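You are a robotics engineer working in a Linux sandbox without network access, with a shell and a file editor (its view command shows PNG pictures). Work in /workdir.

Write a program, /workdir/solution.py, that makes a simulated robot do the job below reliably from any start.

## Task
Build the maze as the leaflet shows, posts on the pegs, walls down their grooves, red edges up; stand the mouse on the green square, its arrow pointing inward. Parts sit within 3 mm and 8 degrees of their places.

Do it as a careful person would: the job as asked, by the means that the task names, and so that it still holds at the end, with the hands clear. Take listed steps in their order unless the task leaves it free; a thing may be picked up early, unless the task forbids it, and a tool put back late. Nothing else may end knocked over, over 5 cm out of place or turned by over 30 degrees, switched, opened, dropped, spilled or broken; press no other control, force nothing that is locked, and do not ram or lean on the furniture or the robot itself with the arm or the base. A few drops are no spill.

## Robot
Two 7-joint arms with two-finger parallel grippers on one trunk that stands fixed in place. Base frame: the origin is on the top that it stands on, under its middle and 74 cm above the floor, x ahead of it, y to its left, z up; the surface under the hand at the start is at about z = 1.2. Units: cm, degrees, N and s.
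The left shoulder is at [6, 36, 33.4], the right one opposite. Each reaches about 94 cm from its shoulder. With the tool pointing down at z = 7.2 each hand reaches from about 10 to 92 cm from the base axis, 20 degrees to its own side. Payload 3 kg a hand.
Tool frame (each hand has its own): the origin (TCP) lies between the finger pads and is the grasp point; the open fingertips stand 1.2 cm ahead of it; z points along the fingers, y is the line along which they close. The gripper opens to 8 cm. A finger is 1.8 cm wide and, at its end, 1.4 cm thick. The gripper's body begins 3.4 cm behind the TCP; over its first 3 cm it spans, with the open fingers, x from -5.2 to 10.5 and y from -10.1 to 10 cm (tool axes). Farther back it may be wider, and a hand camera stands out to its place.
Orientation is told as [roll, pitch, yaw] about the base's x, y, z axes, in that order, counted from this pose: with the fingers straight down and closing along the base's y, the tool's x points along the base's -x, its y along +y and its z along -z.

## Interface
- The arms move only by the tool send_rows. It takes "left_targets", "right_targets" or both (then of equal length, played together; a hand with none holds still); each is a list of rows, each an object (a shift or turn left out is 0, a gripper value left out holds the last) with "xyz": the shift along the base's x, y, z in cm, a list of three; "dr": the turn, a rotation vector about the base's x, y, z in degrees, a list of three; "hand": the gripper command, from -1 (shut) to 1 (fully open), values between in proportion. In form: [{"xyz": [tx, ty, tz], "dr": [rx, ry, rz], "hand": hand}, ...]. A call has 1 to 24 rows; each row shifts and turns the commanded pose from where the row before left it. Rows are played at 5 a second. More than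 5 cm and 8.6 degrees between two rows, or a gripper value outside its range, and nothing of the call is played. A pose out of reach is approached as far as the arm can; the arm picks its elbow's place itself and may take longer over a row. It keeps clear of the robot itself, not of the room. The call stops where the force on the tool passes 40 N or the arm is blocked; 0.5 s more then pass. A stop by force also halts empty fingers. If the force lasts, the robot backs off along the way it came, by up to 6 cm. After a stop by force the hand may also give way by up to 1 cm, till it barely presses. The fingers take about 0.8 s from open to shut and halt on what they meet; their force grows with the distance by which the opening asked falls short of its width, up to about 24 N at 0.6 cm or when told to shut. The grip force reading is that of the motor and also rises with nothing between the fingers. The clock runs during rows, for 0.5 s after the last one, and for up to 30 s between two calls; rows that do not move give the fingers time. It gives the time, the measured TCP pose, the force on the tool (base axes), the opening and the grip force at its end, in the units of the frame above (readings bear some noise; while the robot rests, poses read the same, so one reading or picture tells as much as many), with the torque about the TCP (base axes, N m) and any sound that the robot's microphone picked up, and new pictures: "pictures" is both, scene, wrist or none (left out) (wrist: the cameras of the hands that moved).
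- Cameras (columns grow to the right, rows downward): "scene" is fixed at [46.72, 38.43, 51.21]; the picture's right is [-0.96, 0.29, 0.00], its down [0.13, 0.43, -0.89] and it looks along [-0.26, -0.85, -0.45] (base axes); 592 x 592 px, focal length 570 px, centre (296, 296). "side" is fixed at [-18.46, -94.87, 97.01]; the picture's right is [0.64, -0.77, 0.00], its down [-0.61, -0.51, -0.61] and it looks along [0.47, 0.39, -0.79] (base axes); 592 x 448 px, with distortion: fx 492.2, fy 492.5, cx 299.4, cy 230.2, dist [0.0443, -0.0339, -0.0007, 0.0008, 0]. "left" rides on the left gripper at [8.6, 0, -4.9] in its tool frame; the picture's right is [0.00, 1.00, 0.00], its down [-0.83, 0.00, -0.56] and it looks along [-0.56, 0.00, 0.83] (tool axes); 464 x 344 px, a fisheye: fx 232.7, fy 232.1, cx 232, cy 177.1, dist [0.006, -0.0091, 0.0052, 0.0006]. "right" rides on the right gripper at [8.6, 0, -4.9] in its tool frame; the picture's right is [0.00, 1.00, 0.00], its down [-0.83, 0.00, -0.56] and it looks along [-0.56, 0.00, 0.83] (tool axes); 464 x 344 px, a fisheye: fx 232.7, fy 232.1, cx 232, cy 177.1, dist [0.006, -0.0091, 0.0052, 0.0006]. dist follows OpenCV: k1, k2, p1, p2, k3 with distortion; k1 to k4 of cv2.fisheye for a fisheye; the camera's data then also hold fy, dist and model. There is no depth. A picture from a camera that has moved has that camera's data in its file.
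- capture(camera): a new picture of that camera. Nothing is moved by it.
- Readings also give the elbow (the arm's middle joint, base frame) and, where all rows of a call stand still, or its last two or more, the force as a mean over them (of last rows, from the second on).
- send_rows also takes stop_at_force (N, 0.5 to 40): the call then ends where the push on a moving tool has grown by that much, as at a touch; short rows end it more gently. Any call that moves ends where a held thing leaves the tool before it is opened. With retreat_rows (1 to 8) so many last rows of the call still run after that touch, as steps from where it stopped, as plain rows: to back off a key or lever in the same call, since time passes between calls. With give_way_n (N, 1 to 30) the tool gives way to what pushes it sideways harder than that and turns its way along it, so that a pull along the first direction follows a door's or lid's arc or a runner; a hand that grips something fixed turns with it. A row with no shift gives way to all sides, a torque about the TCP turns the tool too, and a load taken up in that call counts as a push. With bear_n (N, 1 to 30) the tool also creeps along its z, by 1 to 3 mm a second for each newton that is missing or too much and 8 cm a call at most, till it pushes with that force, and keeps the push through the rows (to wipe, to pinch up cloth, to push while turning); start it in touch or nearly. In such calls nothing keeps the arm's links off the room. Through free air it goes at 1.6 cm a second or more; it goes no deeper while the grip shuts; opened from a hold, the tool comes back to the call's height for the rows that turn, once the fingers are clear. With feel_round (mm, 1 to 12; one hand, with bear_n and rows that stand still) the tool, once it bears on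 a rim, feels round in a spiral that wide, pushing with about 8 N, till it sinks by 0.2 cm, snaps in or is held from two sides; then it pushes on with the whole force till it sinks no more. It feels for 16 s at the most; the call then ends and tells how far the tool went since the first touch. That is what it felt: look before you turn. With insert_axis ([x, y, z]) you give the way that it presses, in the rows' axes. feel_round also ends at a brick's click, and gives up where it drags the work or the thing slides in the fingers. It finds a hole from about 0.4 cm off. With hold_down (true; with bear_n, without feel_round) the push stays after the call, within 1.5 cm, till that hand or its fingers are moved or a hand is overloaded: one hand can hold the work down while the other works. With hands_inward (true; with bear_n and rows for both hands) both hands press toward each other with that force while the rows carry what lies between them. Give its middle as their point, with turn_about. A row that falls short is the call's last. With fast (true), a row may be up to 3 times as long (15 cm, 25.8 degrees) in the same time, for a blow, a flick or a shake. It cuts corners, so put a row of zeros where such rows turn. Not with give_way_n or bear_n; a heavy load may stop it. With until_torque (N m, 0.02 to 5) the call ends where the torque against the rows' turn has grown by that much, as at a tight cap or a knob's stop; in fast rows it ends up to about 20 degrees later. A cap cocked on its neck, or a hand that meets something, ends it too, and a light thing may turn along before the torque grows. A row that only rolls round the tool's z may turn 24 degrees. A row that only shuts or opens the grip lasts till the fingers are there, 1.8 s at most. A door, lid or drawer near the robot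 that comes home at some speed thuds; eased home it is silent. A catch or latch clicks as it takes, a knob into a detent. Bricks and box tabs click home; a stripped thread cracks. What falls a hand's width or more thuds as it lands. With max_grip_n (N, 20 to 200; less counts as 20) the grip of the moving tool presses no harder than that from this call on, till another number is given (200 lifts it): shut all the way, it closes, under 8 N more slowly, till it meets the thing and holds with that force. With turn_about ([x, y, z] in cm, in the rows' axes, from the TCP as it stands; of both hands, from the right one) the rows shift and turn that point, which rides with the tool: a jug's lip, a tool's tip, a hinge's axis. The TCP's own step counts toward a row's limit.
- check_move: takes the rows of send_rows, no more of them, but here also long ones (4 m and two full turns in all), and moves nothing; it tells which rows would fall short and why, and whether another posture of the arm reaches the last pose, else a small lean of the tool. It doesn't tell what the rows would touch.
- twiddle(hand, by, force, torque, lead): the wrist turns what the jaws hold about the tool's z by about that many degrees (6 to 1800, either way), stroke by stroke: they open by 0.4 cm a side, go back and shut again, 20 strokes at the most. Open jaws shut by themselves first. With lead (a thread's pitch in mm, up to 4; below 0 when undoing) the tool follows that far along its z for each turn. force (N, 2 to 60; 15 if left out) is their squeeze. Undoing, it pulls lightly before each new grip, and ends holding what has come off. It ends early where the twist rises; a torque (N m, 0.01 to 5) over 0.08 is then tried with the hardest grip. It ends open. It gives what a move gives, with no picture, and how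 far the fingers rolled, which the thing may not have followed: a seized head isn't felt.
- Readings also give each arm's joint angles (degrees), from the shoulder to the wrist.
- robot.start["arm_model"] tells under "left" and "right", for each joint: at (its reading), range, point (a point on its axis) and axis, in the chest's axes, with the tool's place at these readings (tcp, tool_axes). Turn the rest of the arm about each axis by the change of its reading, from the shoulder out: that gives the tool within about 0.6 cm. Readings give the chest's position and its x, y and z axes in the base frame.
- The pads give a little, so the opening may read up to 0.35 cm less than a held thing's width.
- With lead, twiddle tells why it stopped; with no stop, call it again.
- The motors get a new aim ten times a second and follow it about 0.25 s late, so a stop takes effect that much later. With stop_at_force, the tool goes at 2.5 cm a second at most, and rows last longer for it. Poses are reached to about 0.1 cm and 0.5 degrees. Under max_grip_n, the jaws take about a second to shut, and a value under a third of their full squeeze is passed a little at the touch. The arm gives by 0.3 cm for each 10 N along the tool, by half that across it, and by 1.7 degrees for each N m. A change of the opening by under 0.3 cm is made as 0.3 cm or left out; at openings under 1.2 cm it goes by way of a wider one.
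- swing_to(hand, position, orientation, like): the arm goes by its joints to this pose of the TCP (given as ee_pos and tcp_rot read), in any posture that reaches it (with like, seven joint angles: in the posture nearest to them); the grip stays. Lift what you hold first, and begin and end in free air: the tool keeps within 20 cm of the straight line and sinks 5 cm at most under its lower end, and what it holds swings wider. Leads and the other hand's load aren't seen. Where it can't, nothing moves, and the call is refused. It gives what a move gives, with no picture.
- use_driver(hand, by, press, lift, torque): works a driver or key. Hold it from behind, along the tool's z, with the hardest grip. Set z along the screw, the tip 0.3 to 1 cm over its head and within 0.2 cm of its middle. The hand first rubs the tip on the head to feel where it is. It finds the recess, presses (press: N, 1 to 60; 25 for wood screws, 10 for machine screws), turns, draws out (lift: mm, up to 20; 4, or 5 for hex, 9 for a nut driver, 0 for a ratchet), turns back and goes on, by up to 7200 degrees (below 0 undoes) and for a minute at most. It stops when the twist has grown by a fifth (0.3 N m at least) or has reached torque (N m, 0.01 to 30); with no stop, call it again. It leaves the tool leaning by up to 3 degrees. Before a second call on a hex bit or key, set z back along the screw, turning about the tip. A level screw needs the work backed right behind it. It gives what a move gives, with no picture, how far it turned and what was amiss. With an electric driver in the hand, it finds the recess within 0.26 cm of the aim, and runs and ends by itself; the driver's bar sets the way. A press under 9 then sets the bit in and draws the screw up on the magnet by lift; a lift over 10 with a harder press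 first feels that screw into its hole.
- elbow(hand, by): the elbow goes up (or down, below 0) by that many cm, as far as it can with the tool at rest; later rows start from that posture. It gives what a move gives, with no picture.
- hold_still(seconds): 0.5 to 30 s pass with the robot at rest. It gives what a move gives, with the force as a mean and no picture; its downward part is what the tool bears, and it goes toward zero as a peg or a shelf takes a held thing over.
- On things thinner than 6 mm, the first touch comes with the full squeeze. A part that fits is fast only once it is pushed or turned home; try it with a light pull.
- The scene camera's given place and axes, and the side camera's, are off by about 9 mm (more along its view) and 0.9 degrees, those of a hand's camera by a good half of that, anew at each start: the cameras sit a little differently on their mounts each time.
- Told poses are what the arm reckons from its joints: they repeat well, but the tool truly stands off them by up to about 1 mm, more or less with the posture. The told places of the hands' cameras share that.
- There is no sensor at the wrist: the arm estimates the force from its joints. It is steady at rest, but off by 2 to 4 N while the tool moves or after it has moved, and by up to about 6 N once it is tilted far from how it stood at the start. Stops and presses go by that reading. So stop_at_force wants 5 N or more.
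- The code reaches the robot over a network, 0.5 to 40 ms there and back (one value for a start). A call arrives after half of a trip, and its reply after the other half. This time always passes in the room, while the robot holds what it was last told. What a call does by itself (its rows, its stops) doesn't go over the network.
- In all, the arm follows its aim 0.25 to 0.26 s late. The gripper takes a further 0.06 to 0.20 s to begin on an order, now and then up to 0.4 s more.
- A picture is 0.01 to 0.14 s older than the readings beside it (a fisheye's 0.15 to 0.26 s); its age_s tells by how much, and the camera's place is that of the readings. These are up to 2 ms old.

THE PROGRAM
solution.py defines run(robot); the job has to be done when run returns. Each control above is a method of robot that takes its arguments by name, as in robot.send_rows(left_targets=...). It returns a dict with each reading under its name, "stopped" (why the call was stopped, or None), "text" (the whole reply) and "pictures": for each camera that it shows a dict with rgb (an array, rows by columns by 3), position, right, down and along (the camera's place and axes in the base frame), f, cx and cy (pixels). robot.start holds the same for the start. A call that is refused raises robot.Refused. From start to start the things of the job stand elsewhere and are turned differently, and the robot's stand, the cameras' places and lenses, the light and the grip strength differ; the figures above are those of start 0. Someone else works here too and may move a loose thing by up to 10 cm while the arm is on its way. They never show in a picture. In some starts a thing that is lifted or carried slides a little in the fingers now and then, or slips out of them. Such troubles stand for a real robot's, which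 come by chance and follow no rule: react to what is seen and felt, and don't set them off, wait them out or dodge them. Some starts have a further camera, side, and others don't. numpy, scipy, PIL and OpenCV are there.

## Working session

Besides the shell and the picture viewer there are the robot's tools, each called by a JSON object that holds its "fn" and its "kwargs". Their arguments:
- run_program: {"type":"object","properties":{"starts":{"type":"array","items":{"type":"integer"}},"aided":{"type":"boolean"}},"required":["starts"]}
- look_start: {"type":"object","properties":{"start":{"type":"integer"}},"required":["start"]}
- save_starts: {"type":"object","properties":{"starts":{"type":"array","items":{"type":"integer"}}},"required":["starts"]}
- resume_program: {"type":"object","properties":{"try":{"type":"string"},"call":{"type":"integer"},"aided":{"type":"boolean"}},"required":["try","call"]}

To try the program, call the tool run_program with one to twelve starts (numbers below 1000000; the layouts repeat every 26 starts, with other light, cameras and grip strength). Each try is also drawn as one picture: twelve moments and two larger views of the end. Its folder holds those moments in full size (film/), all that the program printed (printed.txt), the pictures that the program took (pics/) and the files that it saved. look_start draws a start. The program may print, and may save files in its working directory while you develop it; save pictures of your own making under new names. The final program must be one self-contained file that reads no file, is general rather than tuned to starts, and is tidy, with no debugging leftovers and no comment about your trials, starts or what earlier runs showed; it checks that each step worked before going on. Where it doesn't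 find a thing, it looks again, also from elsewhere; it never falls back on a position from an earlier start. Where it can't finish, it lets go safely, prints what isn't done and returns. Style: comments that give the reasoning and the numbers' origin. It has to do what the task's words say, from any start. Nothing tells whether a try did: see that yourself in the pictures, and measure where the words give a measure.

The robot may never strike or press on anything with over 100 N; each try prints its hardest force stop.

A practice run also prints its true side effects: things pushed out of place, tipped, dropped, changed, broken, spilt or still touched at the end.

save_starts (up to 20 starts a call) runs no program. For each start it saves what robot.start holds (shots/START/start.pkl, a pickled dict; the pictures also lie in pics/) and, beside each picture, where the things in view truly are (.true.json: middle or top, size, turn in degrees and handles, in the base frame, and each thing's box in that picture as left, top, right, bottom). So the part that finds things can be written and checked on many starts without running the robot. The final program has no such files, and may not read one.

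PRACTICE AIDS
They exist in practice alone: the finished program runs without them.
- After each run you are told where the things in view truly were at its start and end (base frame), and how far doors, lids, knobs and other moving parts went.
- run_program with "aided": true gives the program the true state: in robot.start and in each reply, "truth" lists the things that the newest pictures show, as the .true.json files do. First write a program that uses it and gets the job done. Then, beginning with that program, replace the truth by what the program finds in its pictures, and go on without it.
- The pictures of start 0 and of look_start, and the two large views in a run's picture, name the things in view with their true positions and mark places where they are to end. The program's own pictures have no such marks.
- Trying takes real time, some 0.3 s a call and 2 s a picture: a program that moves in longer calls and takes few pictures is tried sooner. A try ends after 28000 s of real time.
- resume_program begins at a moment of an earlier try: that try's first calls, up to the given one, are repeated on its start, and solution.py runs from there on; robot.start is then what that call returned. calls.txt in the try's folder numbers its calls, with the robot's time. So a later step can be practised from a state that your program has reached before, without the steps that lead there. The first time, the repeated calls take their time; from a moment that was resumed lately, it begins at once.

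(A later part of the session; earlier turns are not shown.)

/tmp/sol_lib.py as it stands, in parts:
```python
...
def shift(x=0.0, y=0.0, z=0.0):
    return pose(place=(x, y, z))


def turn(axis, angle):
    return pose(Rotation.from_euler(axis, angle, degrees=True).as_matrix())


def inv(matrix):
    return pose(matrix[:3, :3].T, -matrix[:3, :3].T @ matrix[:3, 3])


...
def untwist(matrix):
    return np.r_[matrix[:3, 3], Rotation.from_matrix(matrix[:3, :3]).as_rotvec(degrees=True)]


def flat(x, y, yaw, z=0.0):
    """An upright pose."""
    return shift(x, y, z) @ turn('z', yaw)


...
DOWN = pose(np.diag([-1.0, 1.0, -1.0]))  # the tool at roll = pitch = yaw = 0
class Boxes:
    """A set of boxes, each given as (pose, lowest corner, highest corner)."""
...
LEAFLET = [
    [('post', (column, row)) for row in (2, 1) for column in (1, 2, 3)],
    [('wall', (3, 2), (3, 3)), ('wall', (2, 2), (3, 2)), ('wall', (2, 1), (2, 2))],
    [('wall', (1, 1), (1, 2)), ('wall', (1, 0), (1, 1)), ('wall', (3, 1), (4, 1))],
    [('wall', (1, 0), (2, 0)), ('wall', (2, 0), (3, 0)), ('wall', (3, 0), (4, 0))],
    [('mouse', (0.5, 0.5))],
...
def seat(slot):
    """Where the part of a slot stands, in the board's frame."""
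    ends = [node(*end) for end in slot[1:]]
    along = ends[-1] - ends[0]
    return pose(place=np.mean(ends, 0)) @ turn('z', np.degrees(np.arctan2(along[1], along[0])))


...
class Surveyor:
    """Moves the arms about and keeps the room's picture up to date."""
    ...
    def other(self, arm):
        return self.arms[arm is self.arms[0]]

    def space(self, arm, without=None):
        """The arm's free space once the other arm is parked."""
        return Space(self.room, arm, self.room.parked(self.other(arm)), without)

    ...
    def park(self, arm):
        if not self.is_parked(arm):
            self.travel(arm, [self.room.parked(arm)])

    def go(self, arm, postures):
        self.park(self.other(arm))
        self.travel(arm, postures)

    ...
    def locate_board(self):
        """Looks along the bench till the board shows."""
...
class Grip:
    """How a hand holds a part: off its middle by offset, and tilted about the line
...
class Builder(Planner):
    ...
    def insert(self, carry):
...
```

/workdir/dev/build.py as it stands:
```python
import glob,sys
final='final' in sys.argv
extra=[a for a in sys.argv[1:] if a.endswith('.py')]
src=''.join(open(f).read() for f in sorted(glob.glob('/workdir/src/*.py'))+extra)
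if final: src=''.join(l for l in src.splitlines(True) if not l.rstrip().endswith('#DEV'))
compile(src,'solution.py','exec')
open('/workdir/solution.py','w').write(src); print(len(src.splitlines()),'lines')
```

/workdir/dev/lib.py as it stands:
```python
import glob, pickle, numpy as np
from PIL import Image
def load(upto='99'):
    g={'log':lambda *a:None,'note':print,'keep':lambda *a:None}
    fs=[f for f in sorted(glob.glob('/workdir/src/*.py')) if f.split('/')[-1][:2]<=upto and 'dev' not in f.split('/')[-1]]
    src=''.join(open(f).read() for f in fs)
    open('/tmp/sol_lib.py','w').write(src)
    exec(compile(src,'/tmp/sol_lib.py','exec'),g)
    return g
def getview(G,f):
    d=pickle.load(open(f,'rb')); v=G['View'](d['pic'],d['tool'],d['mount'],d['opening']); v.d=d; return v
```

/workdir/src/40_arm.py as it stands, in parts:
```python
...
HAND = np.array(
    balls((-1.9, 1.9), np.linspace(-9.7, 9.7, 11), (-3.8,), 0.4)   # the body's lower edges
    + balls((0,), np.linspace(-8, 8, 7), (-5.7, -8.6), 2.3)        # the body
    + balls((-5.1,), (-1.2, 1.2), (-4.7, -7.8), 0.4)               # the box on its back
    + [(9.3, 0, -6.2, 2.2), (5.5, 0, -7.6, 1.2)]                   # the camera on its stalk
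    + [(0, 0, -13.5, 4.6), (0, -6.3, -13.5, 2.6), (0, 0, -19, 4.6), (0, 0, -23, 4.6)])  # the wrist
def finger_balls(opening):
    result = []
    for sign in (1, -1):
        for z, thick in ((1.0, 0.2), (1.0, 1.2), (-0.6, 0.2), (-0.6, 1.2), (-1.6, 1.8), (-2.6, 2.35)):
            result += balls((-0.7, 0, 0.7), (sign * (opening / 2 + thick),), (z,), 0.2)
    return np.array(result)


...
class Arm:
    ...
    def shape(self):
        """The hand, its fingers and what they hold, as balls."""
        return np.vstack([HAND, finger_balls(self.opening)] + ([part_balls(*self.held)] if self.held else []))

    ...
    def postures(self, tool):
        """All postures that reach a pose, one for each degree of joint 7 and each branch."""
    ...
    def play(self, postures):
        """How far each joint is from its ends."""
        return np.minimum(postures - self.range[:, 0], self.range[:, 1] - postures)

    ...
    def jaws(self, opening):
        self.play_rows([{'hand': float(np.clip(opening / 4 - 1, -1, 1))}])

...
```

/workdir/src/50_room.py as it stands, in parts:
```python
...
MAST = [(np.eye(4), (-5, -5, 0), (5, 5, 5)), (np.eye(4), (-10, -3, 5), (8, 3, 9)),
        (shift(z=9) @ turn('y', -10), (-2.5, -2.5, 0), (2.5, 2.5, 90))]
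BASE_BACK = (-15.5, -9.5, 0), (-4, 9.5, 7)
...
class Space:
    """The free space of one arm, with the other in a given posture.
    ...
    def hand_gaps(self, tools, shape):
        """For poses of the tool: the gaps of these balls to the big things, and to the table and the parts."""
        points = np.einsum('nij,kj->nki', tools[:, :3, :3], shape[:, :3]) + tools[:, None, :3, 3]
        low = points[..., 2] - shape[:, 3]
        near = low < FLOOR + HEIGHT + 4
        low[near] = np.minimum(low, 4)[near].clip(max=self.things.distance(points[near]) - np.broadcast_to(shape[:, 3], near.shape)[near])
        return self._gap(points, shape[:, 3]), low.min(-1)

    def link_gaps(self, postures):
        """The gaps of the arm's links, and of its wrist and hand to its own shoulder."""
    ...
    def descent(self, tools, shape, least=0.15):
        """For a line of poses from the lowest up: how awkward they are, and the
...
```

```bash
cd /workdir; ls runs/009_start4 runs/009_start4/film | head -80; cat runs/009_start4/printed.txt | tail -20; grep -E "PLAN|held|blocked|seated|result|REFUSED|target" runs/009_start21/log.txt | cut -c1-200 | head -90
```

```text
runs/009_start4:
calls.txt
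film
film.png
log.txt
pics
printed.txt
solution.py
v001.pkl
v002.pkl
v003.pkl
v004.pkl
v005.pkl
v006.pkl
v007.pkl
v008.pkl
v009.pkl
v010.pkl
v011.pkl
v012.pkl
v013.pkl
v014.pkl
v015.pkl
v016.pkl
v017.pkl
v018.pkl
v019.pkl
v020.pkl
v021.pkl
v022.pkl

runs/009_start4/film:
00_0s.png
01_20s.png
02_40s.png
03_58s.png
04_74s.png
05_90s.png
06_108s.png
07_128s.png
08_150s.png
09_178s.png
10_209s.png
11_237s.png
Traceback (most recent call last):
  File "solution.py", line 1353, in run
    Builder(robot).build()
    ~~~~~~~~~~~~~~~~~~~~^^
  File "solution.py", line 1347, in build
    self.fill(slot)
    ~~~~~~~~~^^^^^^
  File "solution.py", line 1336, in fill
    return self.insert(carry)
           ~~~~~~~~~~~^^^^^^^
  File "solution.py", line 1299, in insert
    raise Failed('it does not go in')
<run_path>.Failed: it does not go in
  # PLAN ('post', (1, 2)) right [45.6 -9.3] (0, 0, 0, 0, 0) 0.36 direct [ 41.3 -39. ]
  # held off -0.043 0.318 0.009 0.4
  # held wide [-0.04  -0.026 -0.025  0.032 -0.143  0.028] 1.0
  # held tight [-0.04  -0.026 -0.022  0.032 -0.037  0.027] 1.0
  # target [ 41.246 -39.072   4.014]
  # blocked 0 0 [-0.016  0.042  2.056]
  # blocked 0.07 0 [-0.006  0.022  2.076]
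  # blocked -0.07 0 [-0.066  0.012  2.016]
  # blocked 0 0.07 [-0.076  0.022  2.056]
  # blocked 0 -0.07 [-0.016  0.072  1.936]
  # blocked 0.14 0 [0.074 0.042 2.106]
  # seated [-0.086  0.072 -0.024]
  # result ('post', (1, 2)) [-0.006  0.014  0.036 -0.021  0.297 -0.187] 1.0
  # PLAN ('post', (2, 2)) right [ 23.3 -80.8] (0, 0, 0, 0, 0) 0.26 direct [ 41.3 -48.6]
  # held off 0.034 -0.041 -0.041 0.2
  # held wide [-0.102 -0.022  0.046  0.024  1.007 -0.016] 0.93
  # held tight [-0.022 -0.02   0.     0.044  0.097 -0.014] 0.93
  # target [ 41.213 -48.567   4.065]
  # seated [-0.013 -0.013  0.005]
  # result ('post', (2, 2)) [-0.066  0.018  0.073 -0.021  0.081 -0.931] 1.0
  # PLAN ('post', (3, 2)) right [ 22.5 -74.8] (0, 0, 0, 0, 0) 0.25 direct [ 41.3 -58.2]
  # held off -0.015 0.015 -0.031 -0.2
  # held wide [-0.01  -0.02  -0.011 -0.011  0.325 -0.012] 1.0
  # held tight [-0.006 -0.02  -0.011 -0.009  0.077 -0.012] 1.0
  # target [ 41.321 -58.265   4.045]
  # seated [-0.051  0.025  0.005]
  # result ('post', (3, 2)) [-0.009  0.022  0.019 -0.112  0.137 -0.217] 1.0
  # PLAN ('post', (1, 1)) right [ 32.4 -20.4] (0, 24, 0, 0, 0) 1.31 direct [ 31.7 -39.1]
  # held off -0.023 -0.037 0.049 -0.1
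  # held wide [-0.039 -0.014 -0.04   0.077  0.503  0.003] 1.0
  # held tight [-0.036 -0.014 -0.036  0.085  0.143  0.   ] 1.0
  # target [ 31.677 -38.965   3.948]
  # seated [-0.007 -0.035  0.002]
  # result ('post', (1, 1)) [ 0.002  0.009  0.027 -0.03   0.186 -0.22 ] 1.0
  # PLAN ('post', (2, 1)) right [ 22.5 -16.1] (0, 24, 0, 0, 0) 1.29 direct [ 31.7 -48.7]
  # held off -0.016 -0.33 0.029 0.1
  # held wide [-0.07  -0.018 -0.032  0.061  0.658  0.024] 1.0
  # held tight [-0.049 -0.017 -0.037  0.064  0.151  0.018] 1.0
  # target [ 31.647 -48.561   3.971]
  # seated [ 0.003 -0.029 -0.001]
  # result ('post', (2, 1)) [ 0.    -0.007  0.037 -0.006  0.222 -0.351] 1.0
  # PLAN ('post', (3, 1)) right [  6.3 -61.1] (0, 24, 0, 0, 0) 1.33 direct [ 31.7 -58.3]
  # held off 0.011 -0.379 -0.041 0.4
  # held wide [-0.025 -0.021 -0.015 -0.03   0.341  0.009] 1.0
  # held tight [-0.017 -0.021 -0.018 -0.025  0.098  0.006] 1.0
  # target [ 31.71  -58.195   4.055]
  # seated [-0.07   0.005 -0.015]
  # result ('post', (3, 1)) [-0.     0.023  0.05  -0.031  0.197 -0.099] 1.0
  # PLAN ('wall', (3, 2), (3, 3)) right [ 53.8 -81.3] (0, 0, 0, 0, 0) 0.19 direct [ 46.1 -58.2]
  # held off 0.09 0.229 0.079 0.1
  # held wide [ 0.08  -0.003 -0.046  0.024  0.219  0.005] 0.88
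  # held tight [ 0.036 -0.005 -0.014 -0.017  0.105  0.014] 0.83
  # target [ 46.025 -58.214   3.909]
  # seated [-0.065  0.054  0.031]
  # result ('wall', (3, 2), (3, 3)) [ 0.002  0.01  -0.03  -0.049  0.649 -0.442] 0.85
  # PLAN ('wall', (2, 2), (3, 2)) right [ 40.2 -84.3] (0, 0, 0, 0, 0) 0.22 direct [ 41.3 -53.4]
  # held off -0.034 -0.362 -0.04 -0.4
  # held wide [-0.023 -0.017 -0.033  0.031  0.152  0.006] 0.95
  # held tight [-0.032 -0.019 -0.022  0.027  0.119  0.   ] 0.98
  # target [ 41.39  -53.459   4.033]
  # seated [-0.08   0.009  0.027]
  # result ('wall', (2, 2), (3, 2)) [ 0.035  0.047  0.032 -0.091  0.475 -0.21 ] 0.88
  # PLAN ('wall', (2, 1), (2, 2)) right [ 33.7 -72.9] (0, 0, 0, 0, 0) 0.62 direct [ 36.5 -48.6]
  # held off 0.002 -0.206 -0.03 -0.4
  # held wide [ 0.004 -0.006 -0.068 -0.041  0.207  0.023] 0.9
  # held tight [-0.026 -0.009 -0.033 -0.077  0.147  0.006] 0.88
  # target [ 36.459 -48.597   4.032]
  # seated [-0.029  0.027 -0.032]
  # result ('wall', (2, 1), (2, 2)) [-0.003  0.058 -0.105 -0.134  1.181 -0.006] 0.97
  # PLAN ('wall', (1, 1), (1, 2)) right [ 35.4 -15.2] (0, 12, 0, 0, 0) 0.83 direct [ 36.5 -39. ]
  # held off -0.035 -0.133 0.009 -0.3
  # held wide [ 0.048 -0.003 -0.063  0.085  0.42  -0.039] 0.98
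  # held tight [ 0.006 -0.007 -0.017  0.066  0.265 -0.025] 0.98
  # target [ 36.529 -38.983   4.001]
  # seated [-0.009  0.043 -0.031]
  # result ('wall', (1, 1), (1, 2)) [ 0.015  0.009 -0.084 -0.052  0.73  -0.084] 0.94
  # PLAN ('wall', (1, 0), (1, 1)) left [ 17.4 -20.6] (0, 0, 0, 0, 0) 1.69 direct [ 26.9 -39.1]
  # held off -0.011 -0.043 0.009 0.0
  # REFUSED swing left [37.0, 46.0, 38.0, 89.0, -36.0, 62.0, -33.0] [60.0, 63.0, 25.0, 58.0, -25.0, 64.0, 84.0] [ 26.9 -39.1  10.5] [0. 0. 0.]
  # REFUSED swing left [37.0, 46.0, 38.0, 89.0, -36.0, 62.0, -33.0] [65.0, 61.0, 17.0, 59.0, -17.0, 63.0, 81.0] [ 26.9 -39.1  10.5] [0. 0. 0.]
  # REFUSED swing left [37.0, 46.0, 38.0, 89.0, -36.0, 62.0, -33.0] [56.0, 47.0, 19.0, 78.0, -24.0, 61.0, 23.0] [ 32.4 -32.1  14.9] [  7.   0. -59.]
  # REFUSED swing left [37.0, 46.0, 38.0, 89.0, -36.0, 62.0, -33.0] [49.0, 66.0, 47.0, 62.0, -32.0, 67.0, 24.0] [ 22.3 -38.8  12.1] [-12.   4. -64.]
  # REFUSED swing left [46.0, 61.0, 48.0, 57.0, -40.0, 78.0, 25.0] [43.0, 84.0, 76.0, 55.0, -77.0, 82.0, 96.0] [ 26.9 -39.1  10.5] [ 0. -0.  0.]
```

View /workdir/start0/pics/000_scene.png

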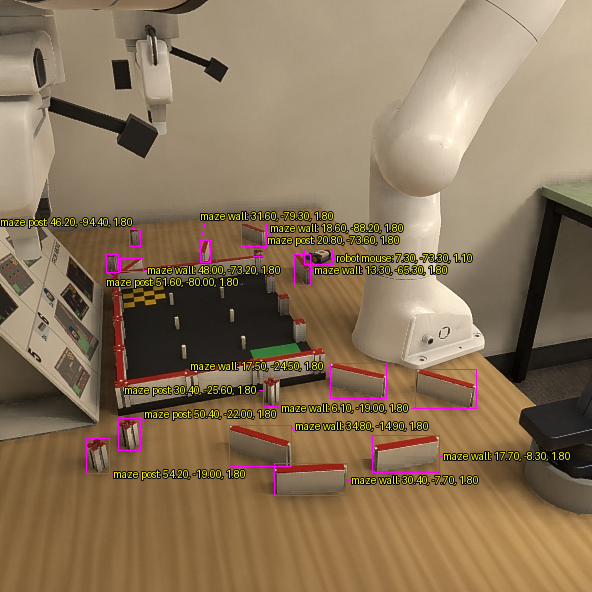

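```bash
cd /workdir; cat > dev/x2.py <<'EOF'


def run(robot):
    import re, pickle
    s = Surveyor(robot)
    arm = s.locate_board()
    for a in s.arms:
        a.jaws(2); s.park(a)
    out = []
    def ask(arm, target):
        last = arm.tool
        rows = [{'xyz': (target[:3, 3] - last[:3, 3]).tolist(), 'dr': untwist(target @ inv(last))[3:].tolist()}]
        t = robot.check_move(**{arm.side + '_targets': rows})['text']
        out.append((arm.side, arm.joints, s.other(arm).joints, last, target, t))
        return t
    right, left = s.arms
    for yc in (-49, -39, -29):
        board = shift(36.4, yc + 0.4)
        for slot in LEAFLET[3] + [LEAFLET[2][1]] + LEAFLET[4]:
            fr = board @ seat(slot)
            if abs(fr[1, 3] + 36) > 13: continue
            for arm in s.arms:
                for tilt in (-24, 0, 24, 48):
                    for off in ((0, 3, -3) if slot[0] == 'wall' else (0,)):
                        for flip in (0, 180):
                            g = Grip(slot[0], off, tilt, side=90 if slot[0] == 'wall' or flip else 270)
                            tool = fr @ turn('z', flip if slot[0] == 'wall' else 0) @ g.holding
                            if len(arm.postures(tool)):
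                                ask(arm, tool)
                                out[-1] += (yc, slot, tilt, off, flip)
    pickle.dump(out, open('ask.pkl', 'wb'))
    print(len(out))
EOF
python dev/build.py dev/x2.py
```

```text
1385 lines
```

{"fn": "run_program", "kwargs": {"starts": [6]}}

```text
start 6: the program ran to its end; ended at 19 s after 354 calls; force stops 0; side effects: none; picture: runs/010_start6/film.png
truly, at the start (base frame, cm): maze post middle [38.5, -30.8, 1.8], turned -105.0 degrees; maze post middle [13.5, 10.3, 1.8], turned -35.0 degrees; maze post middle [31.7, -47.6, 1.8], turned 44.0 degrees; maze post middle [16.0, -0.4, 1.8], turned -158.0 degrees; maze post middle [13.5, -20.3, 1.8], turned 107.0 degrees; maze post middle [9.6, 24.1, 1.8], turned -96.0 degrees; maze wall middle [25.8, 33.2, 1.8], turned -106.0 degrees; maze wall middle [52.8, -35.4, 1.8], turned 23.0 degrees; maze wall middle [7.3, 15.3, 1.8], turned -169.0 degrees; maze wall middle [25.1, -26.5, 1.8], turned -100.0 degrees; maze wall middle [42.6, 38.8, 1.8], turned 23.0 degrees; maze wall middle [9.7, -12.0, 1.8], turned 126.0 degrees; maze wall middle [55.9, 31.5, 1.8], turned -142.0 degrees; maze wall middle [25.1, -35.9, 1.8], turned -40.0 degrees; maze wall middle [33.1, 32.0, 1.8], turned 153.0 degrees; robot mouse middle [45.0, -24.8, 1.1], turned -82.0 degrees
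truly, at the end (base frame, cm): maze post middle [38.5, -30.8, 1.8], turned -105.0 degrees; maze post middle [13.5, 10.3, 1.8], turned -35.0 degrees; maze post middle [31.7, -47.6, 1.8], turned 44.0 degrees; maze post middle [16.0, -0.4, 1.8], turned -158.0 degrees; maze post middle [13.5, -20.3, 1.8], turned 107.0 degrees; maze post middle [9.6, 24.1, 1.8], turned -96.0 degrees; maze wall middle [25.8, 33.2, 1.8], turned -106.0 degrees; maze wall middle [52.8, -35.4, 1.8], turned 23.0 degrees; maze wall middle [7.3, 15.3, 1.8], turned -169.0 degrees; maze wall middle [25.1, -26.5, 1.8], turned -100.0 degrees; maze wall middle [42.6, 38.8, 1.8], turned 23.0 degrees; maze wall middle [9.7, -12.0, 1.8], turned 126.0 degrees; maze wall middle [55.9, 31.5, 1.8], turned -142.0 degrees; maze wall middle [25.1, -35.9, 1.8], turned -40.0 degrees; maze wall middle [33.1, 32.0, 1.8], turned 153.0 degrees; robot mouse middle [45.0, -24.8, 1.1], turned -82.0 degrees
344
```

```bash
cd /workdir; cat > dev/t9.py <<'EOF'
import sys,pickle,re; sys.path.insert(0,'dev')
from lib import *
G=load(); globals().update(G)
class R: pass
r=R(); r.start=pickle.load(open('shots/6/start.pkl','rb'))
s=Surveyor(r); s.room.board=shift(36.4,-30)
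out=pickle.load(open('runs/010_start6/ask.pkl','rb'))
import collections
print(collections.Counter(re.sub(r'-?[\d.]+','#',o[5]) for o in out).most_common(30))
rows=[]
for side,q,qo,last,tool,t,yc,slot,tilt,off,flip in out:
    arm=[a for a in s.arms if a.side==side][0]
    sp=Space(s.room,arm,qo); sp.fixed=Boxes(MAST+[(shift(*e.shoulder[:2]),*BASE_BACK) for e in s.arms])
    hg=sp.hand_gaps(tool[None],np.vstack([HAND,finger_balls(2)]))[0][0]+1
    Q=arm.postures(tool); lg=sp.link_gaps(Q)+1
    ok='no clear posture' not in t
    rows.append((side,min(hg,lg.max()),hg,lg.max(),ok,'short' not in t,yc,slot[1:],tilt,off,flip,arm.play(Q).min(1).max()))
for side in ('right','left'):
    for x in sorted([x for x in rows if x[0]==side and (x[4] and x[1]<2 or not x[4] and x[1]>1)],key=lambda x:x[1]):
        print(side[0],'hand %.1f link %.1f'%x[2:4],'OK' if x[4] else '--','rows' if x[5] else '',*x[6:11],'play %.0f'%x[11])
EOF
python dev/t9.py
```

```text
[("right hand would fall short: row # (row #: the arm would meet the robot's body; short by # cm and # degrees; no clear posture reaches the last pose from here; it does with the tool turned by [#, #, #] degrees about the base axes)", 52), ("left hand would fall short: row # (row #: the arm would meet the robot's body; short by # cm and # degrees; no clear posture reaches the last pose from here)", 52), ('every row is in reach', 49), ("right hand would fall short: row # (row #: the arm would meet the robot's body; short by # cm and # degrees; no clear posture reaches the last pose from here)", 39), ("left hand would fall short: row # (row #: the arm would meet the robot's body; short by # cm and # degrees; another posture of the arm reaches the last pose)", 34), ("left hand would fall short: row # (row #: the arm would meet the robot's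 body; short by # cm and # degrees; no clear posture reaches the last pose from here; it does with the tool turned by [#, #, #] degrees about the base axes)", 34), ("right hand would fall short: row # (row #: the arm would meet the robot's body; short by # cm and # degrees; another posture of the arm reaches the last pose)", 19), ('right hand would fall short: row # (row #: joint #, # at its end (# is at the shoulder); short by # cm and # degrees; no clear posture reaches the last pose from here; it does with the tool turned by [#, #, #] degrees about the base axes)', 14), ('right hand would fall short: row # (row #: joint #, # at its end (# is at the shoulder); short by # cm and # degrees; another posture of the arm reaches the last pose)', 13), ('right hand would fall short: row # (row #: joint # at its end (# is at the shoulder); short by # cm and # degrees; no clear posture reaches the last pose from here; it does with the tool turned by [#, #, #] degrees about the base axes)', 7), ('right hand would fall short: row # (row #: joint #, # at its end (# is at the shoulder); short by # cm and # degrees; no clear posture reaches the last pose from here)', 7), ('right hand would fall short: row # (row #: joint # at its end (# is at the shoulder); short by # cm and # degrees; another posture of the arm reaches the last pose)', 4), ('left hand would fall short: row # (row #: joint #, # at its end (# is at the shoulder); short by # cm and # degrees; no clear posture reaches the last pose from here)', 4), ('left hand would fall short: row # (row #: joint #, # at its end (# is at the shoulder); short by # cm and # degrees; no clear posture reaches the last pose from here; it does with the tool turned by [#, #, #] degrees about the base axes)', 4), ('right hand would fall short: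 row # (row #: joint # at its end (# is at the shoulder); short by # cm and # degrees; no clear posture reaches the last pose from here)', 3), ('left hand would fall short: row # (row #: the arm would meet the other arm; short by # cm and # degrees; no clear posture reaches the last pose from here; it does with the tool turned by [#, #, #] degrees about the base axes)', 3), ('left hand would fall short: row # (row #: the arm would meet the other arm; short by # cm and # degrees; another posture of the arm reaches the last pose)', 2), ('left hand would fall short: row # (row #: joint #, # at its end (# is at the shoulder); short by # cm and # degrees; another posture of the arm reaches the last pose)', 2), ('left hand would fall short: row # (row #: the arm would meet the other arm; short by # cm and # degrees; no clear posture reaches the last pose from here)', 1), ('right hand would fall short: row # (row #: joint #, #, # at its end (# is at the shoulder); short by # cm and # degrees; another posture of the arm reaches the last pose)', 1)]
r hand 1.0 link 4.6 --  -39 ((1, 0), (2, 0)) 48 0 180 play 5
r hand 1.1 link 3.5 --  -49 ((1, 0), (2, 0)) -24 0 0 play 8
r hand 1.1 link 3.5 --  -49 ((1, 0), (2, 0)) 24 0 180 play 8
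r hand 1.1 link 8.7 --  -29 ((3, 0), (4, 0)) -24 3 180 play 15
r hand 1.1 link 8.7 --  -29 ((3, 0), (4, 0)) 24 -3 0 play 15
r hand 1.1 link 9.8 --  -49 ((1, 0), (1, 1)) 0 -3 0 play 10
r hand 1.1 link 7.6 --  -49 ((1, 0), (2, 0)) 48 -3 180 play 15
r hand 1.2 link 4.9 --  -29 ((2, 0), (3, 0)) 48 0 180 play 5
r hand 1.3 link 8.8 --  -39 ((2, 0), (3, 0)) -24 3 180 play 15
r hand 1.3 link 8.8 --  -39 ((2, 0), (3, 0)) 24 -3 0 play 15
r hand 1.6 link 8.8 --  -49 ((1, 0), (2, 0)) -24 3 180 play 15
r hand 1.6 link 8.8 --  -49 ((1, 0), (2, 0)) 24 -3 0 play 15
r hand 4.5 link 1.6 --  -49 ((1, 0), (1, 1)) -24 3 0 play 4
r hand 4.5 link 1.6 --  -49 ((1, 0), (1, 1)) 24 -3 180 play 4
r hand 1.6 link 7.3 --  -29 ((1, 0), (2, 0)) 48 0 0 play 14
r hand 1.8 link 9.2 --  -29 ((3, 0), (4, 0)) 0 0 0 play 9
r hand 1.8 link 9.2 --  -29 ((3, 0), (4, 0)) 0 0 180 play 9
r hand 1.8 link 9.1 --  -39 ((1, 0), (2, 0)) -24 -3 0 play 14
r hand 1.8 link 9.1 --  -39 ((1, 0), (2, 0)) 24 3 180 play 14
r hand 1.8 link 3.6 --  -29 ((1, 0), (2, 0)) -24 -3 180 play 8
r hand 1.8 link 3.6 --  -29 ((1, 0), (2, 0)) 24 3 0 play 8
r hand 2.0 link 9.4 --  -39 ((2, 0), (3, 0)) 0 0 0 play 10
r hand 2.0 link 9.4 --  -39 ((2, 0), (3, 0)) 0 0 180 play 10
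r hand 2.1 link 9.3 --  -29 ((2, 0), (3, 0)) -24 -3 0 play 14
r hand 2.1 link 9.3 --  -29 ((2, 0), (3, 0)) 24 3 180 play 14
r hand 2.1 link 10.9 --  -29 ((3, 0), (4, 0)) 48 -3 0 play 7
r hand 2.3 link 9.5 --  -49 ((1, 0), (2, 0)) 0 0 0 play 10
r hand 2.3 link 9.5 --  -49 ((1, 0), (2, 0)) 0 0 180 play 10
r hand 2.3 link 3.4 --  -29 ((3, 0), (4, 0)) -24 3 0 play 8
r hand 2.3 link 3.4 --  -29 ((3, 0), (4, 0)) 24 -3 180 play 8
r hand 2.4 link 11.2 --  -39 ((2, 0), (3, 0)) 48 -3 0 play 8
r hand 2.6 link 3.4 --  -39 ((2, 0), (3, 0)) -24 3 0 play 8
r hand 2.6 link 3.4 --  -39 ((2, 0), (3, 0)) 24 -3 180 play 8
r hand 2.6 link 11.4 --  -49 ((1, 0), (2, 0)) 48 -3 0 play 8
r hand 2.7 link 7.2 --  -29 ((1, 0), (2, 0)) 48 -3 0 play 13
r hand 2.8 link 3.5 --  -49 ((1, 0), (2, 0)) -24 3 0 play 8
r hand 2.8 link 3.5 --  -49 ((1, 0), (2, 0)) 24 -3 180 play 8
r hand 2.9 link 7.3 --  -39 ((1, 0), (2, 0)) 48 3 180 play 9
r hand 2.9 link 10.9 --  -49 ((0.5, 0.5),) 48 0 0 play 5
r hand 3.1 link 8.1 --  -49 ((0.5, 0.5),) -24 0 180 play 16
r hand 3.1 link 8.1 --  -49 ((0.5, 0.5),) 24 0 0 play 16
r hand 3.1 link 10.9 --  -39 ((1, 0), (1, 1)) 0 -3 0 play 12
r hand 3.1 link 6.8 --  -39 ((1, 0), (1, 1)) -24 0 0 play 3
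r hand 3.2 link 11.2 --  -49 ((0.5, 0.5),) 0 0 0 play 12
r hand 3.2 link 11.2 --  -49 ((0.5, 0.5),) 0 0 180 play 12
r hand 3.2 link 7.6 --  -29 ((2, 0), (3, 0)) 48 3 180 play 9
r hand 3.3 link 10.2 --  -29 ((1, 0), (2, 0)) 0 3 0 play 11
r hand 3.3 link 10.2 --  -29 ((1, 0), (2, 0)) 0 -3 180 play 11
r hand 3.4 link 9.6 --  -49 ((0.5, 0.5),) -24 0 0 play 17
r hand 3.4 link 9.6 --  -49 ((0.5, 0.5),) 24 0 180 play 17
r hand 3.5 link 4.5 --  -29 ((1, 0), (2, 0)) 24 0 0 play 8
r hand 3.8 link 6.6 --  -49 ((0.5, 0.5),) 48 0 180 play 8
r hand 3.8 link 4.5 --  -29 ((1, 0), (2, 0)) -24 0 180 play 8
r hand 4.0 link 12.6 --  -49 ((1, 0), (1, 1)) 0 0 0 play 15
l hand 1.0 link 10.3 --  -39 ((1, 0), (2, 0)) 48 0 180 play 31
l hand 1.1 link 8.7 --  -49 ((1, 0), (2, 0)) -24 0 0 play 36
l hand 1.1 link 8.7 --  -49 ((1, 0), (2, 0)) 24 0 180 play 32
l hand 1.1 link 9.4 --  -49 ((1, 0), (1, 1)) 0 -3 0 play 35
l hand 1.1 link 1.4 --  -49 ((1, 0), (2, 0)) 48 -3 180 play 26
l hand 1.2 link 10.4 --  -29 ((2, 0), (3, 0)) 48 0 180 play 30
l hand 1.5 link 5.4 --  -49 ((1, 0), (1, 1)) -24 0 0 play 33
l hand 1.5 link 5.4 --  -49 ((1, 0), (1, 1)) 24 0 180 play 35
l hand 1.6 link 5.9 --  -29 ((1, 0), (2, 0)) 48 0 0 play 24
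l hand 1.8 link 9.1 --  -39 ((1, 0), (2, 0)) -24 -3 0 play 51
l hand 1.8 link 9.1 --  -39 ((1, 0), (2, 0)) 24 3 180 play 46
l hand 1.8 link 8.3 --  -29 ((1, 0), (2, 0)) -24 -3 180 play 35
l hand 1.8 link 8.3 --  -29 ((1, 0), (2, 0)) 24 3 0 play 45
l hand 2.1 link 9.1 --  -29 ((2, 0), (3, 0)) -24 -3 0 play 51
l hand 2.1 link 9.1 --  -29 ((2, 0), (3, 0)) 24 3 180 play 46
l hand 2.3 link 8.5 --  -29 ((3, 0), (4, 0)) -24 3 0 play 31
l hand 2.3 link 8.5 --  -29 ((3, 0), (4, 0)) 24 -3 180 play 28
l hand 2.6 link 8.3 --  -39 ((2, 0), (3, 0)) -24 3 0 play 30
l hand 2.6 link 8.3 --  -39 ((2, 0), (3, 0)) 24 -3 180 play 27
l hand 2.7 link 8.5 --  -29 ((1, 0), (2, 0)) 48 -3 0 play 35
l hand 2.8 link 8.0 --  -49 ((1, 0), (2, 0)) -24 3 0 play 29
l hand 2.8 link 8.0 --  -49 ((1, 0), (2, 0)) 24 -3 180 play 26
l hand 2.9 link 8.4 --  -39 ((1, 0), (1, 1)) -24 0 0 play 43
l hand 2.9 link 10.2 --  -39 ((1, 0), (2, 0)) 48 3 180 play 27
l hand 3.1 link 11.5 --  -39 ((1, 0), (1, 1)) 0 -3 0 play 53
l hand 3.2 link 11.0 --  -49 ((0.5, 0.5),) 0 0 0 play 44
l hand 3.2 link 11.0 --  -49 ((0.5, 0.5),) 0 0 180 play 34
l hand 3.2 link 10.1 --  -29 ((2, 0), (3, 0)) 48 3 180 play 27
l hand 3.3 link 11.5 --  -29 ((1, 0), (2, 0)) 0 3 0 play 57
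l hand 3.3 link 11.5 --  -29 ((1, 0), (2, 0)) 0 -3 180 play 44
l hand 3.4 link 8.4 --  -49 ((0.5, 0.5),) -24 0 0 play 48
l hand 3.4 link 8.4 --  -49 ((0.5, 0.5),) 24 0 180 play 42
l hand 3.5 link 9.1 --  -29 ((1, 0), (2, 0)) 24 0 0 play 50
l hand 3.8 link 10.0 --  -49 ((0.5, 0.5),) 48 0 180 play 36
l hand 3.8 link 9.1 --  -29 ((1, 0), (2, 0)) -24 0 180 play 38
l hand 4.5 link 7.9 --  -49 ((1, 0), (1, 1)) -24 3 0 play 32
```

```bash
cd /workdir; cat >> dev/t9.py <<'EOF'
print()
import itertools
for key,g in itertools.groupby(sorted(rows,key=lambda x:(x[6],x[7],x[0])),key=lambda x:(x[6],x[7],x[0])):
    g=list(g)
    print(key,[(x[8],x[9],x[10],round(x[2],1)) for x in g if x[4]], 'best refused %.1f'%max([x[1] for x in g if not x[4]],default=-9))
EOF
python dev/t9.py | sed -n '/^$/,$p' | sed 's/np.float64//g'
```

```text
(-49, ((0.5, 0.5),), 'left') [] best refused 3.8
(-49, ((0.5, 0.5),), 'right') [] best refused 3.8
(-49, ((1, 0), (1, 1)), 'left') [(-24, 3, 180, (9.1)), (0, 0, 0, (4.0)), (0, 0, 180, (9.6)), (0, 3, 0, (6.9)), (0, 3, 180, (6.7)), (0, -3, 180, (12.6)), (24, -3, 0, (4.3)), (24, -3, 180, (4.5))] best refused 4.5
(-49, ((1, 0), (1, 1)), 'right') [(-24, 0, 180, (12.0)), (-24, 3, 180, (9.1)), (-24, -3, 180, (15.0)), (0, 0, 180, (9.6)), (0, 3, 0, (6.9)), (0, 3, 180, (6.7)), (0, -3, 180, (12.6)), (24, 0, 0, (7.2)), (24, 3, 0, (10.2)), (24, -3, 0, (4.3)), (48, 0, 0, (11.5)), (48, 3, 0, (14.5)), (48, -3, 0, (8.6))] best refused 4.0
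(-49, ((1, 0), (2, 0)), 'left') [] best refused 2.8
(-49, ((1, 0), (2, 0)), 'right') [(-24, 0, 180, (3.6)), (-24, -3, 180, (6.1)), (0, 3, 0, (4.6)), (0, -3, 180, (4.6)), (24, 0, 0, (3.6)), (24, 3, 0, (6.1)), (48, 0, 0, (5.0)), (48, 3, 0, (7.6))] best refused 2.8
(-39, ((0.5, 0.5),), 'left') [(-24, 0, 0, (8.7)), (-24, 0, 180, (6.0)), (0, 0, 0, (7.3)), (0, 0, 180, (7.3)), (24, 0, 0, (6.0)), (24, 0, 180, (8.7)), (48, 0, 180, (10.1))] best refused -9.0
(-39, ((0.5, 0.5),), 'right') [(-24, 0, 0, (8.7)), (-24, 0, 180, (6.0)), (0, 0, 0, (7.3)), (0, 0, 180, (7.3)), (24, 0, 0, (6.0)), (24, 0, 180, (8.7)), (48, 0, 0, (4.6)), (48, 0, 180, (10.1))] best refused -9.0
(-39, ((1, 0), (1, 1)), 'left') [(-24, 0, 180, (12.9)), (-24, 3, 0, (5.3)), (-24, 3, 180, (10.0)), (-24, -3, 180, (15.7)), (0, 0, 0, (5.6)), (0, 0, 180, (10.3)), (0, 3, 0, (8.2)), (0, 3, 180, (7.4)), (0, -3, 180, (13.1)), (24, 0, 0, (8.5)), (24, 0, 180, (2.9)), (24, 3, 0, (11.3)), (24, -3, 0, (5.8)), (24, -3, 180, (5.3)), (48, 0, 0, (12.5)), (48, 3, 0, (15.4)), (48, -3, 0, (9.7))] best refused 3.1
(-39, ((1, 0), (1, 1)), 'right') [(-24, 0, 180, (12.9)), (-24, 3, 0, (5.8)), (-24, 3, 180, (10.0)), (-24, -3, 180, (15.7)), (0, 0, 0, (5.6)), (0, 0, 180, (10.6)), (0, 3, 0, (8.2)), (0, 3, 180, (7.8)), (0, -3, 180, (13.4)), (24, 0, 0, (8.5)), (24, 0, 180, (3.1)), (24, 3, 0, (11.3)), (24, -3, 0, (5.8)), (24, -3, 180, (5.8)), (48, 0, 0, (12.5)), (48, 3, 0, (15.4)), (48, -3, 0, (9.7))] best refused 3.1
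(-39, ((1, 0), (2, 0)), 'left') [] best refused 2.9
(-39, ((1, 0), (2, 0)), 'right') [] best refused 2.9
(-39, ((2, 0), (3, 0)), 'left') [] best refused 2.6
(-39, ((2, 0), (3, 0)), 'right') [(-24, 0, 180, (3.3)), (-24, -3, 180, (5.7)), (0, 3, 0, (4.2)), (0, -3, 180, (4.2)), (24, 0, 0, (3.3)), (24, 3, 0, (5.7)), (48, 0, 0, (4.6)), (48, 3, 0, (7.2))] best refused 2.6
(-29, ((1, 0), (2, 0)), 'left') [(-24, 0, 0, (7.3)), (-24, 3, 0, (4.7)), (-24, 3, 180, (6.2)), (-24, -3, 0, (10.0)), (0, 0, 0, (5.7)), (0, 0, 180, (5.7)), (0, 3, 180, (7.8)), (0, -3, 0, (7.8)), (24, 0, 180, (7.3)), (24, 3, 180, (10.0)), (24, -3, 0, (5.4)), (24, -3, 180, (4.7)), (48, 0, 180, (8.8)), (48, 3, 180, (10.6)), (48, -3, 180, (6.2))] best refused 3.8
(-29, ((1, 0), (2, 0)), 'right') [(-24, 0, 0, (7.3)), (-24, 3, 0, (4.7)), (-24, 3, 180, (6.2)), (-24, -3, 0, (10.0)), (0, 0, 0, (5.7)), (0, 0, 180, (5.7)), (0, 3, 180, (8.4)), (0, -3, 0, (8.4)), (24, 0, 180, (7.3)), (24, 3, 180, (10.0)), (24, -3, 0, (5.4)), (24, -3, 180, (4.7)), (48, 0, 180, (8.8)), (48, 3, 180, (10.6)), (48, -3, 180, (6.2))] best refused 3.8
(-29, ((2, 0), (3, 0)), 'left') [] best refused 3.2
(-29, ((2, 0), (3, 0)), 'right') [] best refused 3.2
(-29, ((3, 0), (4, 0)), 'left') [] best refused 2.3
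(-29, ((3, 0), (4, 0)), 'right') [(-24, 0, 180, (3.0)), (-24, -3, 180, (5.4)), (0, 3, 0, (3.9)), (0, -3, 180, (3.9)), (24, 0, 0, (3.0)), (24, 3, 0, (5.4)), (48, 0, 0, (4.3)), (48, 3, 0, (6.8))] best refused 2.3
```

```bash
cd /workdir; cat > dev/x2.py <<'EOF'


def run(robot):
    import re, pickle
    s = Surveyor(robot)
    arm = s.locate_board()
    for a in s.arms:
        a.jaws(1); s.park(a)
    out = []
    def scan(arm, start, step):
        last = arm.tool
        rows = [{'xyz': (start[:3, 3] - last[:3, 3]).tolist(), 'dr': untwist(start @ inv(last))[3:].tolist()}] + [{'xyz': list(step)}] * 23
        t = robot.check_move(**{arm.side + '_targets': rows})['text']
        m = re.search(r'row (\d+): ([^;]*);', t)
        return (int(m.group(1)), m.group(2), t) if m else (25, '', t)
    right, left = s.arms
    for arm, yaws in ((right, (90, -90, 0)), (left, (90, -90, 0))):
        for yaw in yaws:
            tool0 = flat(32, -34 if arm is right else -28, yaw, 14) @ DOWN
            cost, Q = s.space(arm).descent([tool0], arm.shape())
            if cost == np.inf:
                print('no', arm.side, yaw); continue
            try:
                s.go(arm, Q[:5])
            except Failed as e:
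                print('fail', arm.side, yaw); continue
            print(arm.side, yaw, arm.joints)
            for tilt in ((-50, -25, 0, 25, 50, 70) if yaw else (0, 25)):
                for z in (4, 7, 12):
                    for y in range(-24, -49, -3):
                        start = flat(29, y, yaw, z) @ turn('y', tilt) @ DOWN
                        n, why, t = scan(arm, start, (-0.6, 0, 0))
                        x = 29 - 0.6 * (n - 2)
                        if 2 < n < 25:
                            n2, why2, t = scan(arm, shift(x=x + 0.6 - 29) @ start, (-0.06, 0, 0))
                            if 1 < n2 < 25:
                                x, why = x + 0.6 - 0.06 * (n2 - 2), why2
                        out.append((arm.side, yaw, tilt, z, y, n, x, why, t))
    pickle.dump(out, open('ask.pkl', 'wb'))
    print(len(out))
EOF
python dev/build.py dev/x2.py
```

```text
1393 lines
```

{"fn": "run_program", "kwargs": {"starts": [6]}}

```text
start 6: the program ran to its end; ended at 68 s after 1122 calls; force stops 0; side effects: none; picture: runs/011_start6/film.png
truly, at the start (base frame, cm): maze post middle [38.5, -30.8, 1.8], turned -105.0 degrees; maze post middle [13.5, 10.3, 1.8], turned -35.0 degrees; maze post middle [31.7, -47.6, 1.8], turned 44.0 degrees; maze post middle [16.0, -0.4, 1.8], turned -158.0 degrees; maze post middle [13.5, -20.3, 1.8], turned 107.0 degrees; maze post middle [9.6, 24.1, 1.8], turned -96.0 degrees; maze wall middle [25.8, 33.2, 1.8], turned -106.0 degrees; maze wall middle [52.8, -35.4, 1.8], turned 23.0 degrees; maze wall middle [7.3, 15.3, 1.8], turned -169.0 degrees; maze wall middle [25.1, -26.5, 1.8], turned -100.0 degrees; maze wall middle [42.6, 38.8, 1.8], turned 23.0 degrees; maze wall middle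 [9.7, -12.0, 1.8], turned 126.0 degrees; maze wall middle [55.9, 31.5, 1.8], turned -142.0 degrees; maze wall middle [25.1, -35.9, 1.8], turned -40.0 degrees; maze wall middle [33.1, 32.0, 1.8], turned 153.0 degrees; robot mouse middle [45.0, -24.8, 1.1], turned -82.0 degrees
truly, at the end (base frame, cm): maze post middle [38.5, -30.8, 1.8], turned -105.0 degrees; maze post middle [13.5, 10.3, 1.8], turned -35.0 degrees; maze post middle [31.7, -47.6, 1.8], turned 44.0 degrees; maze post middle [16.0, -0.4, 1.8], turned -158.0 degrees; maze post middle [13.5, -20.3, 1.8], turned 107.0 degrees; maze post middle [9.6, 24.1, 1.8], turned -96.0 degrees; maze wall middle [25.8, 33.2, 1.8], turned -106.0 degrees; maze wall middle [52.8, -35.4, 1.8], turned 23.0 degrees; maze wall middle [7.3, 15.3, 1.8], turned -169.0 degrees; maze wall middle [25.1, -26.5, 1.8], turned -100.0 degrees; maze wall middle [42.6, 38.8, 1.8], turned 23.0 degrees; maze wall middle [9.7, -12.0, 1.8], turned 126.0 degrees; maze wall middle [55.9, 31.5, 1.8], turned -142.0 degrees; maze wall middle [25.1, -35.9, 1.8], turned -40.0 degrees; maze wall middle [33.1, 32.0, 1.8], turned 153.0 degrees; robot mouse middle [45.0, -24.8, 1.1], turned -82.0 degrees
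right 90 [ -96.2  -16.6   90.1  152.6 -146.5  -31.8   54.4]
right -90 [ -96.8  -14.2   92.2  151.8 -151.2  -30.7 -119.8]
right 0 [ -74.9   16.6   89.8  152.5  146.7  -31.9 -135.9]
left 90 [  49.9   39.8   21.6   92.7  -17.8   50.8 -191.8]
left -90 [ 73.1  37.7  -6.2  93.2   5.2  49.4 -25.1]
left 0 [72.9 37.6 -6.  93.3  5.  49.3 65. ]
756
```

```bash
cd /workdir; python - <<'EOF'
import pickle,itertools,collections
out=pickle.load(open('runs/011_start6/ask.pkl','rb'))
print(collections.Counter(o[7] for o in out))
print('y:',list(range(-24,-49,-3)))
for k,g in itertools.groupby(out,key=lambda o:o[:4]):
    g=list(g)
    if all(o[5]<=1 for o in g): continue
    print('%-5s %4d t%4d z%3d'%k,' '.join(('%5.1f%s'%(o[6],'b' if 'body' in o[7] else 'j' if 'joint' in o[7] else 'o' if 'other' in o[7] else '?') if 1<o[5]<25 else '   -- ' if o[5]<=1 else '  free') for o in g))
EOF
```

```text
Counter({"the arm would meet the robot's body": 270, 'the arm is stretched': 152, 'joint 1, 6 at its end (1 is at the shoulder)': 126, 'joint 5, 6 at its end (1 is at the shoulder)': 86, 'the arm would meet the other arm': 70, '': 27, 'joint 2, 5 at its end (1 is at the shoulder)': 9, 'joint 6, 7 at its end (1 is at the shoulder)': 7, 'joint 1 at its end (1 is at the shoulder)': 3, 'joint 3 at its end (1 is at the shoulder)': 2, 'joint 5, 6, 7 at its end (1 is at the shoulder)': 1, 'joint 1, 7 at its end (1 is at the shoulder)': 1, 'joint 6 at its end (1 is at the shoulder)': 1, 'joint 2 at its end (1 is at the shoulder)': 1})
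y: [-24, -27, -30, -33, -36, -39, -42, -45, -48]
right   90 t -25 z  7  27.0b    --     --     --     --     --     --     --     -- 
right   90 t -25 z 12  27.8b  26.0b  26.0b    --     --     --     --     --     -- 
right   90 t   0 z  4  20.6j  23.1b  25.2b  26.0b  27.8j  29.0b  29.0b  28.2b  27.5b
right   90 t   0 z  7  17.6b  23.1b  25.1b  26.0b  26.2b  25.7b  24.4b  21.7b  23.4b
right   90 t   0 z 12  20.0b  21.8b  23.0b  23.6b  24.2b  23.6b  23.0b  21.2b   free
right   90 t  25 z  4  16.4b  20.2b  23.8b  25.4b  25.9b  26.3b  26.1b  24.9b  22.4b
right   90 t  25 z  7   free  20.2b  23.8b  25.4b  25.9b  26.2b  25.8b  24.4b  23.4b
right   90 t  25 z 12    --     --   28.4j  24.2b  25.3b  25.5b  24.8b  25.1b  25.0b
right   90 t  50 z  4    --     --     --     --   25.7b  26.0b  26.2b  26.2b  25.3b
right   90 t  50 z  7    --     --     --     --     --   26.0b  26.2b  26.2b  25.3b
right   90 t  50 z 12    --     --     --     --     --     --   25.9b  24.9b  23.1b
right   90 t  70 z  4    --     --     --     --     --     --     --     --   25.9b
right   90 t  70 z  7    --     --     --     --     --     --     --     --   25.9b
right   90 t  70 z 12    --     --     --     --     --     --     --     --   25.6b
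right  -90 t -50 z  4    --     --     --     --   25.8b  25.9b  25.8b  25.3b  24.4b
right  -90 t -50 z  7    --     --     --     --     --   25.9b  25.8b  25.3b  24.4b
right  -90 t -50 z 12    --     --     --     --     --     --   25.8b  25.2b  23.5b
right  -90 t -25 z  4   free  20.3b  24.0b  25.5b  25.9b  25.9b  25.5b  24.5b  23.2b
right  -90 t -25 z  7   free  20.3b  23.9b  25.5b  25.9b  25.9b  25.5b  24.5b  23.4b
right  -90 t -25 z 12    --     --   29.0j  24.3b  25.3b  25.5b  24.8b  25.1b  25.0b
right  -90 t   0 z  4  21.2j  23.3b  25.2b  25.9j  28.4j  29.0b  29.0b  28.1b  27.8j
right  -90 t   0 z  7  19.4b  23.3b  25.2b  25.9b  25.9b  25.7b  24.6b  21.9b  23.5b
right  -90 t   0 z 12  21.2b  21.8b  23.0b  23.6b  24.8b  24.2b  22.4b  20.6b   free
right  -90 t  25 z  7  27.0b    --     --     --     --     --     --     --     -- 
right  -90 t  25 z 12  27.8b  26.0b  26.0b    --     --     --     --     --     -- 
right    0 t   0 z  4  18.8b  23.7b  25.9b  26.8b  26.8b  26.5b  25.2b  21.9b  17.6b
right    0 t   0 z  7  18.2b  23.7b  25.9b  26.8b  26.8b  26.5b  25.2b  21.8b  18.2b
right    0 t   0 z 12   free  20.6b  22.4b  23.2b  23.5b  24.2b  23.6b  21.2b  20.8b
left    90 t -25 z  4  23.7o  25.0o  25.7o    --     --     --     --     --     -- 
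left    90 t -25 z  7  23.5o  25.0o  27.2o    --     --     --     --     --     -- 
left    90 t -25 z 12  22.0o  24.4o  25.3o    --     --     --     --     --     -- 
left    90 t   0 z  4  19.3b  23.2b  25.1b  25.8b  25.9b  25.6b    --     --     -- 
left    90 t   0 z  7  18.6b  23.2b  25.1b  25.8b  25.9o  26.6o    --     --     -- 
left    90 t   0 z 12  17.1o  17.8o  21.1o  22.4o  23.9o  24.9o    --     --     -- 
left    90 t  25 z  4  15.8b  20.1b  23.8b  25.3b  25.8b  25.9b  25.5b  24.4b  26.6b
left    90 t  25 z  7   free  20.1b  23.8b  25.3b  25.8b  25.9b  25.5b  24.4b  22.6o
left    90 t  25 z 12   free   free  21.9b  24.1b  25.2b  25.4b  24.7o  22.9o  21.9o
left    90 t  50 z  4   free   free  21.9b  24.4b  25.6b  25.9b  25.7b  25.2b  24.4b
left    90 t  50 z  7   free   free  21.9b  24.4b  25.6b  25.9b  25.7b  25.2b  24.4b
left    90 t  50 z 12   free   free  21.5b  24.1b  25.5b  25.9b  25.7b  25.0b  24.8o
left    90 t  70 z  4    --     --     --     --     --   27.3j  25.8b  25.4b    -- 
left    90 t  70 z  7    --     --     --     --     --   27.5j  25.8b  25.4b  24.7b
left    90 t  70 z 12  26.4j  25.5j  24.3j  23.8b  25.4b  27.2j  25.7b  25.4b  24.7b
left   -90 t -50 z  4   free   free  22.0b  24.6b  25.7b  26.0b  26.2b  26.2b  26.0b
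left   -90 t -50 z  7   free   free  22.0b  24.6b  25.7b  26.0b  26.2b  26.2b  25.2b
left   -90 t -50 z 12   free   free  21.6b  24.3b  25.6b  25.9o  26.6o  24.9o  22.9b
left   -90 t -25 z  4   free  20.2b  23.8b  25.4b  25.9b  26.2b  27.2o  24.9b  27.8o
left   -90 t -25 z  7   free  20.2b  23.8b  25.4b  25.9b  26.2b  26.6o  24.3b  22.4o
left   -90 t -25 z 12   free   free  22.1b  24.2b  25.3b  25.5b  24.8b  22.9b  22.0o
left   -90 t   0 z  4  17.6b  23.1b  25.0o  26.0b  26.2o  25.6b    --     --     -- 
left   -90 t   0 z  7  17.6b  24.2o  25.0o  26.0o  26.2o  25.6o    --     --     -- 
left   -90 t   0 z 12  17.2o  17.9o  20.9o  22.5o  24.8o  25.0o    --     --     -- 
left   -90 t  25 z  4  23.7b  25.6b  26.2o    --     --     --     --     --     -- 
left   -90 t  25 z  7  23.2o  26.0b  26.2o    --     --     --     --     --     -- 
left   -90 t  25 z 12  22.3o  25.4o  25.5o    --     --     --     --     --     -- 
left     0 t   0 z  4  17.5b  23.7b  25.9b  26.8b  26.8b  27.8o    --     --     -- 
left     0 t   0 z  7  17.5b  23.7b  25.9b  27.8o  26.9o  26.5o    --     --     -- 
left     0 t   0 z 12  17.3o  18.8o  21.6o  23.2o  24.1o  25.1o    --     --     -- 
left     0 t  25 z  4  15.6b  19.8b  22.0b  22.9b  22.9b    --     --     --     -- 
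left     0 t  25 z  7  16.4b  15.9o  17.7o  19.4o  19.6o    --     --     --     -- 
left     0 t  25 z 12   free   free  16.6o  18.4o  18.7o    --     --     --     -- 
```

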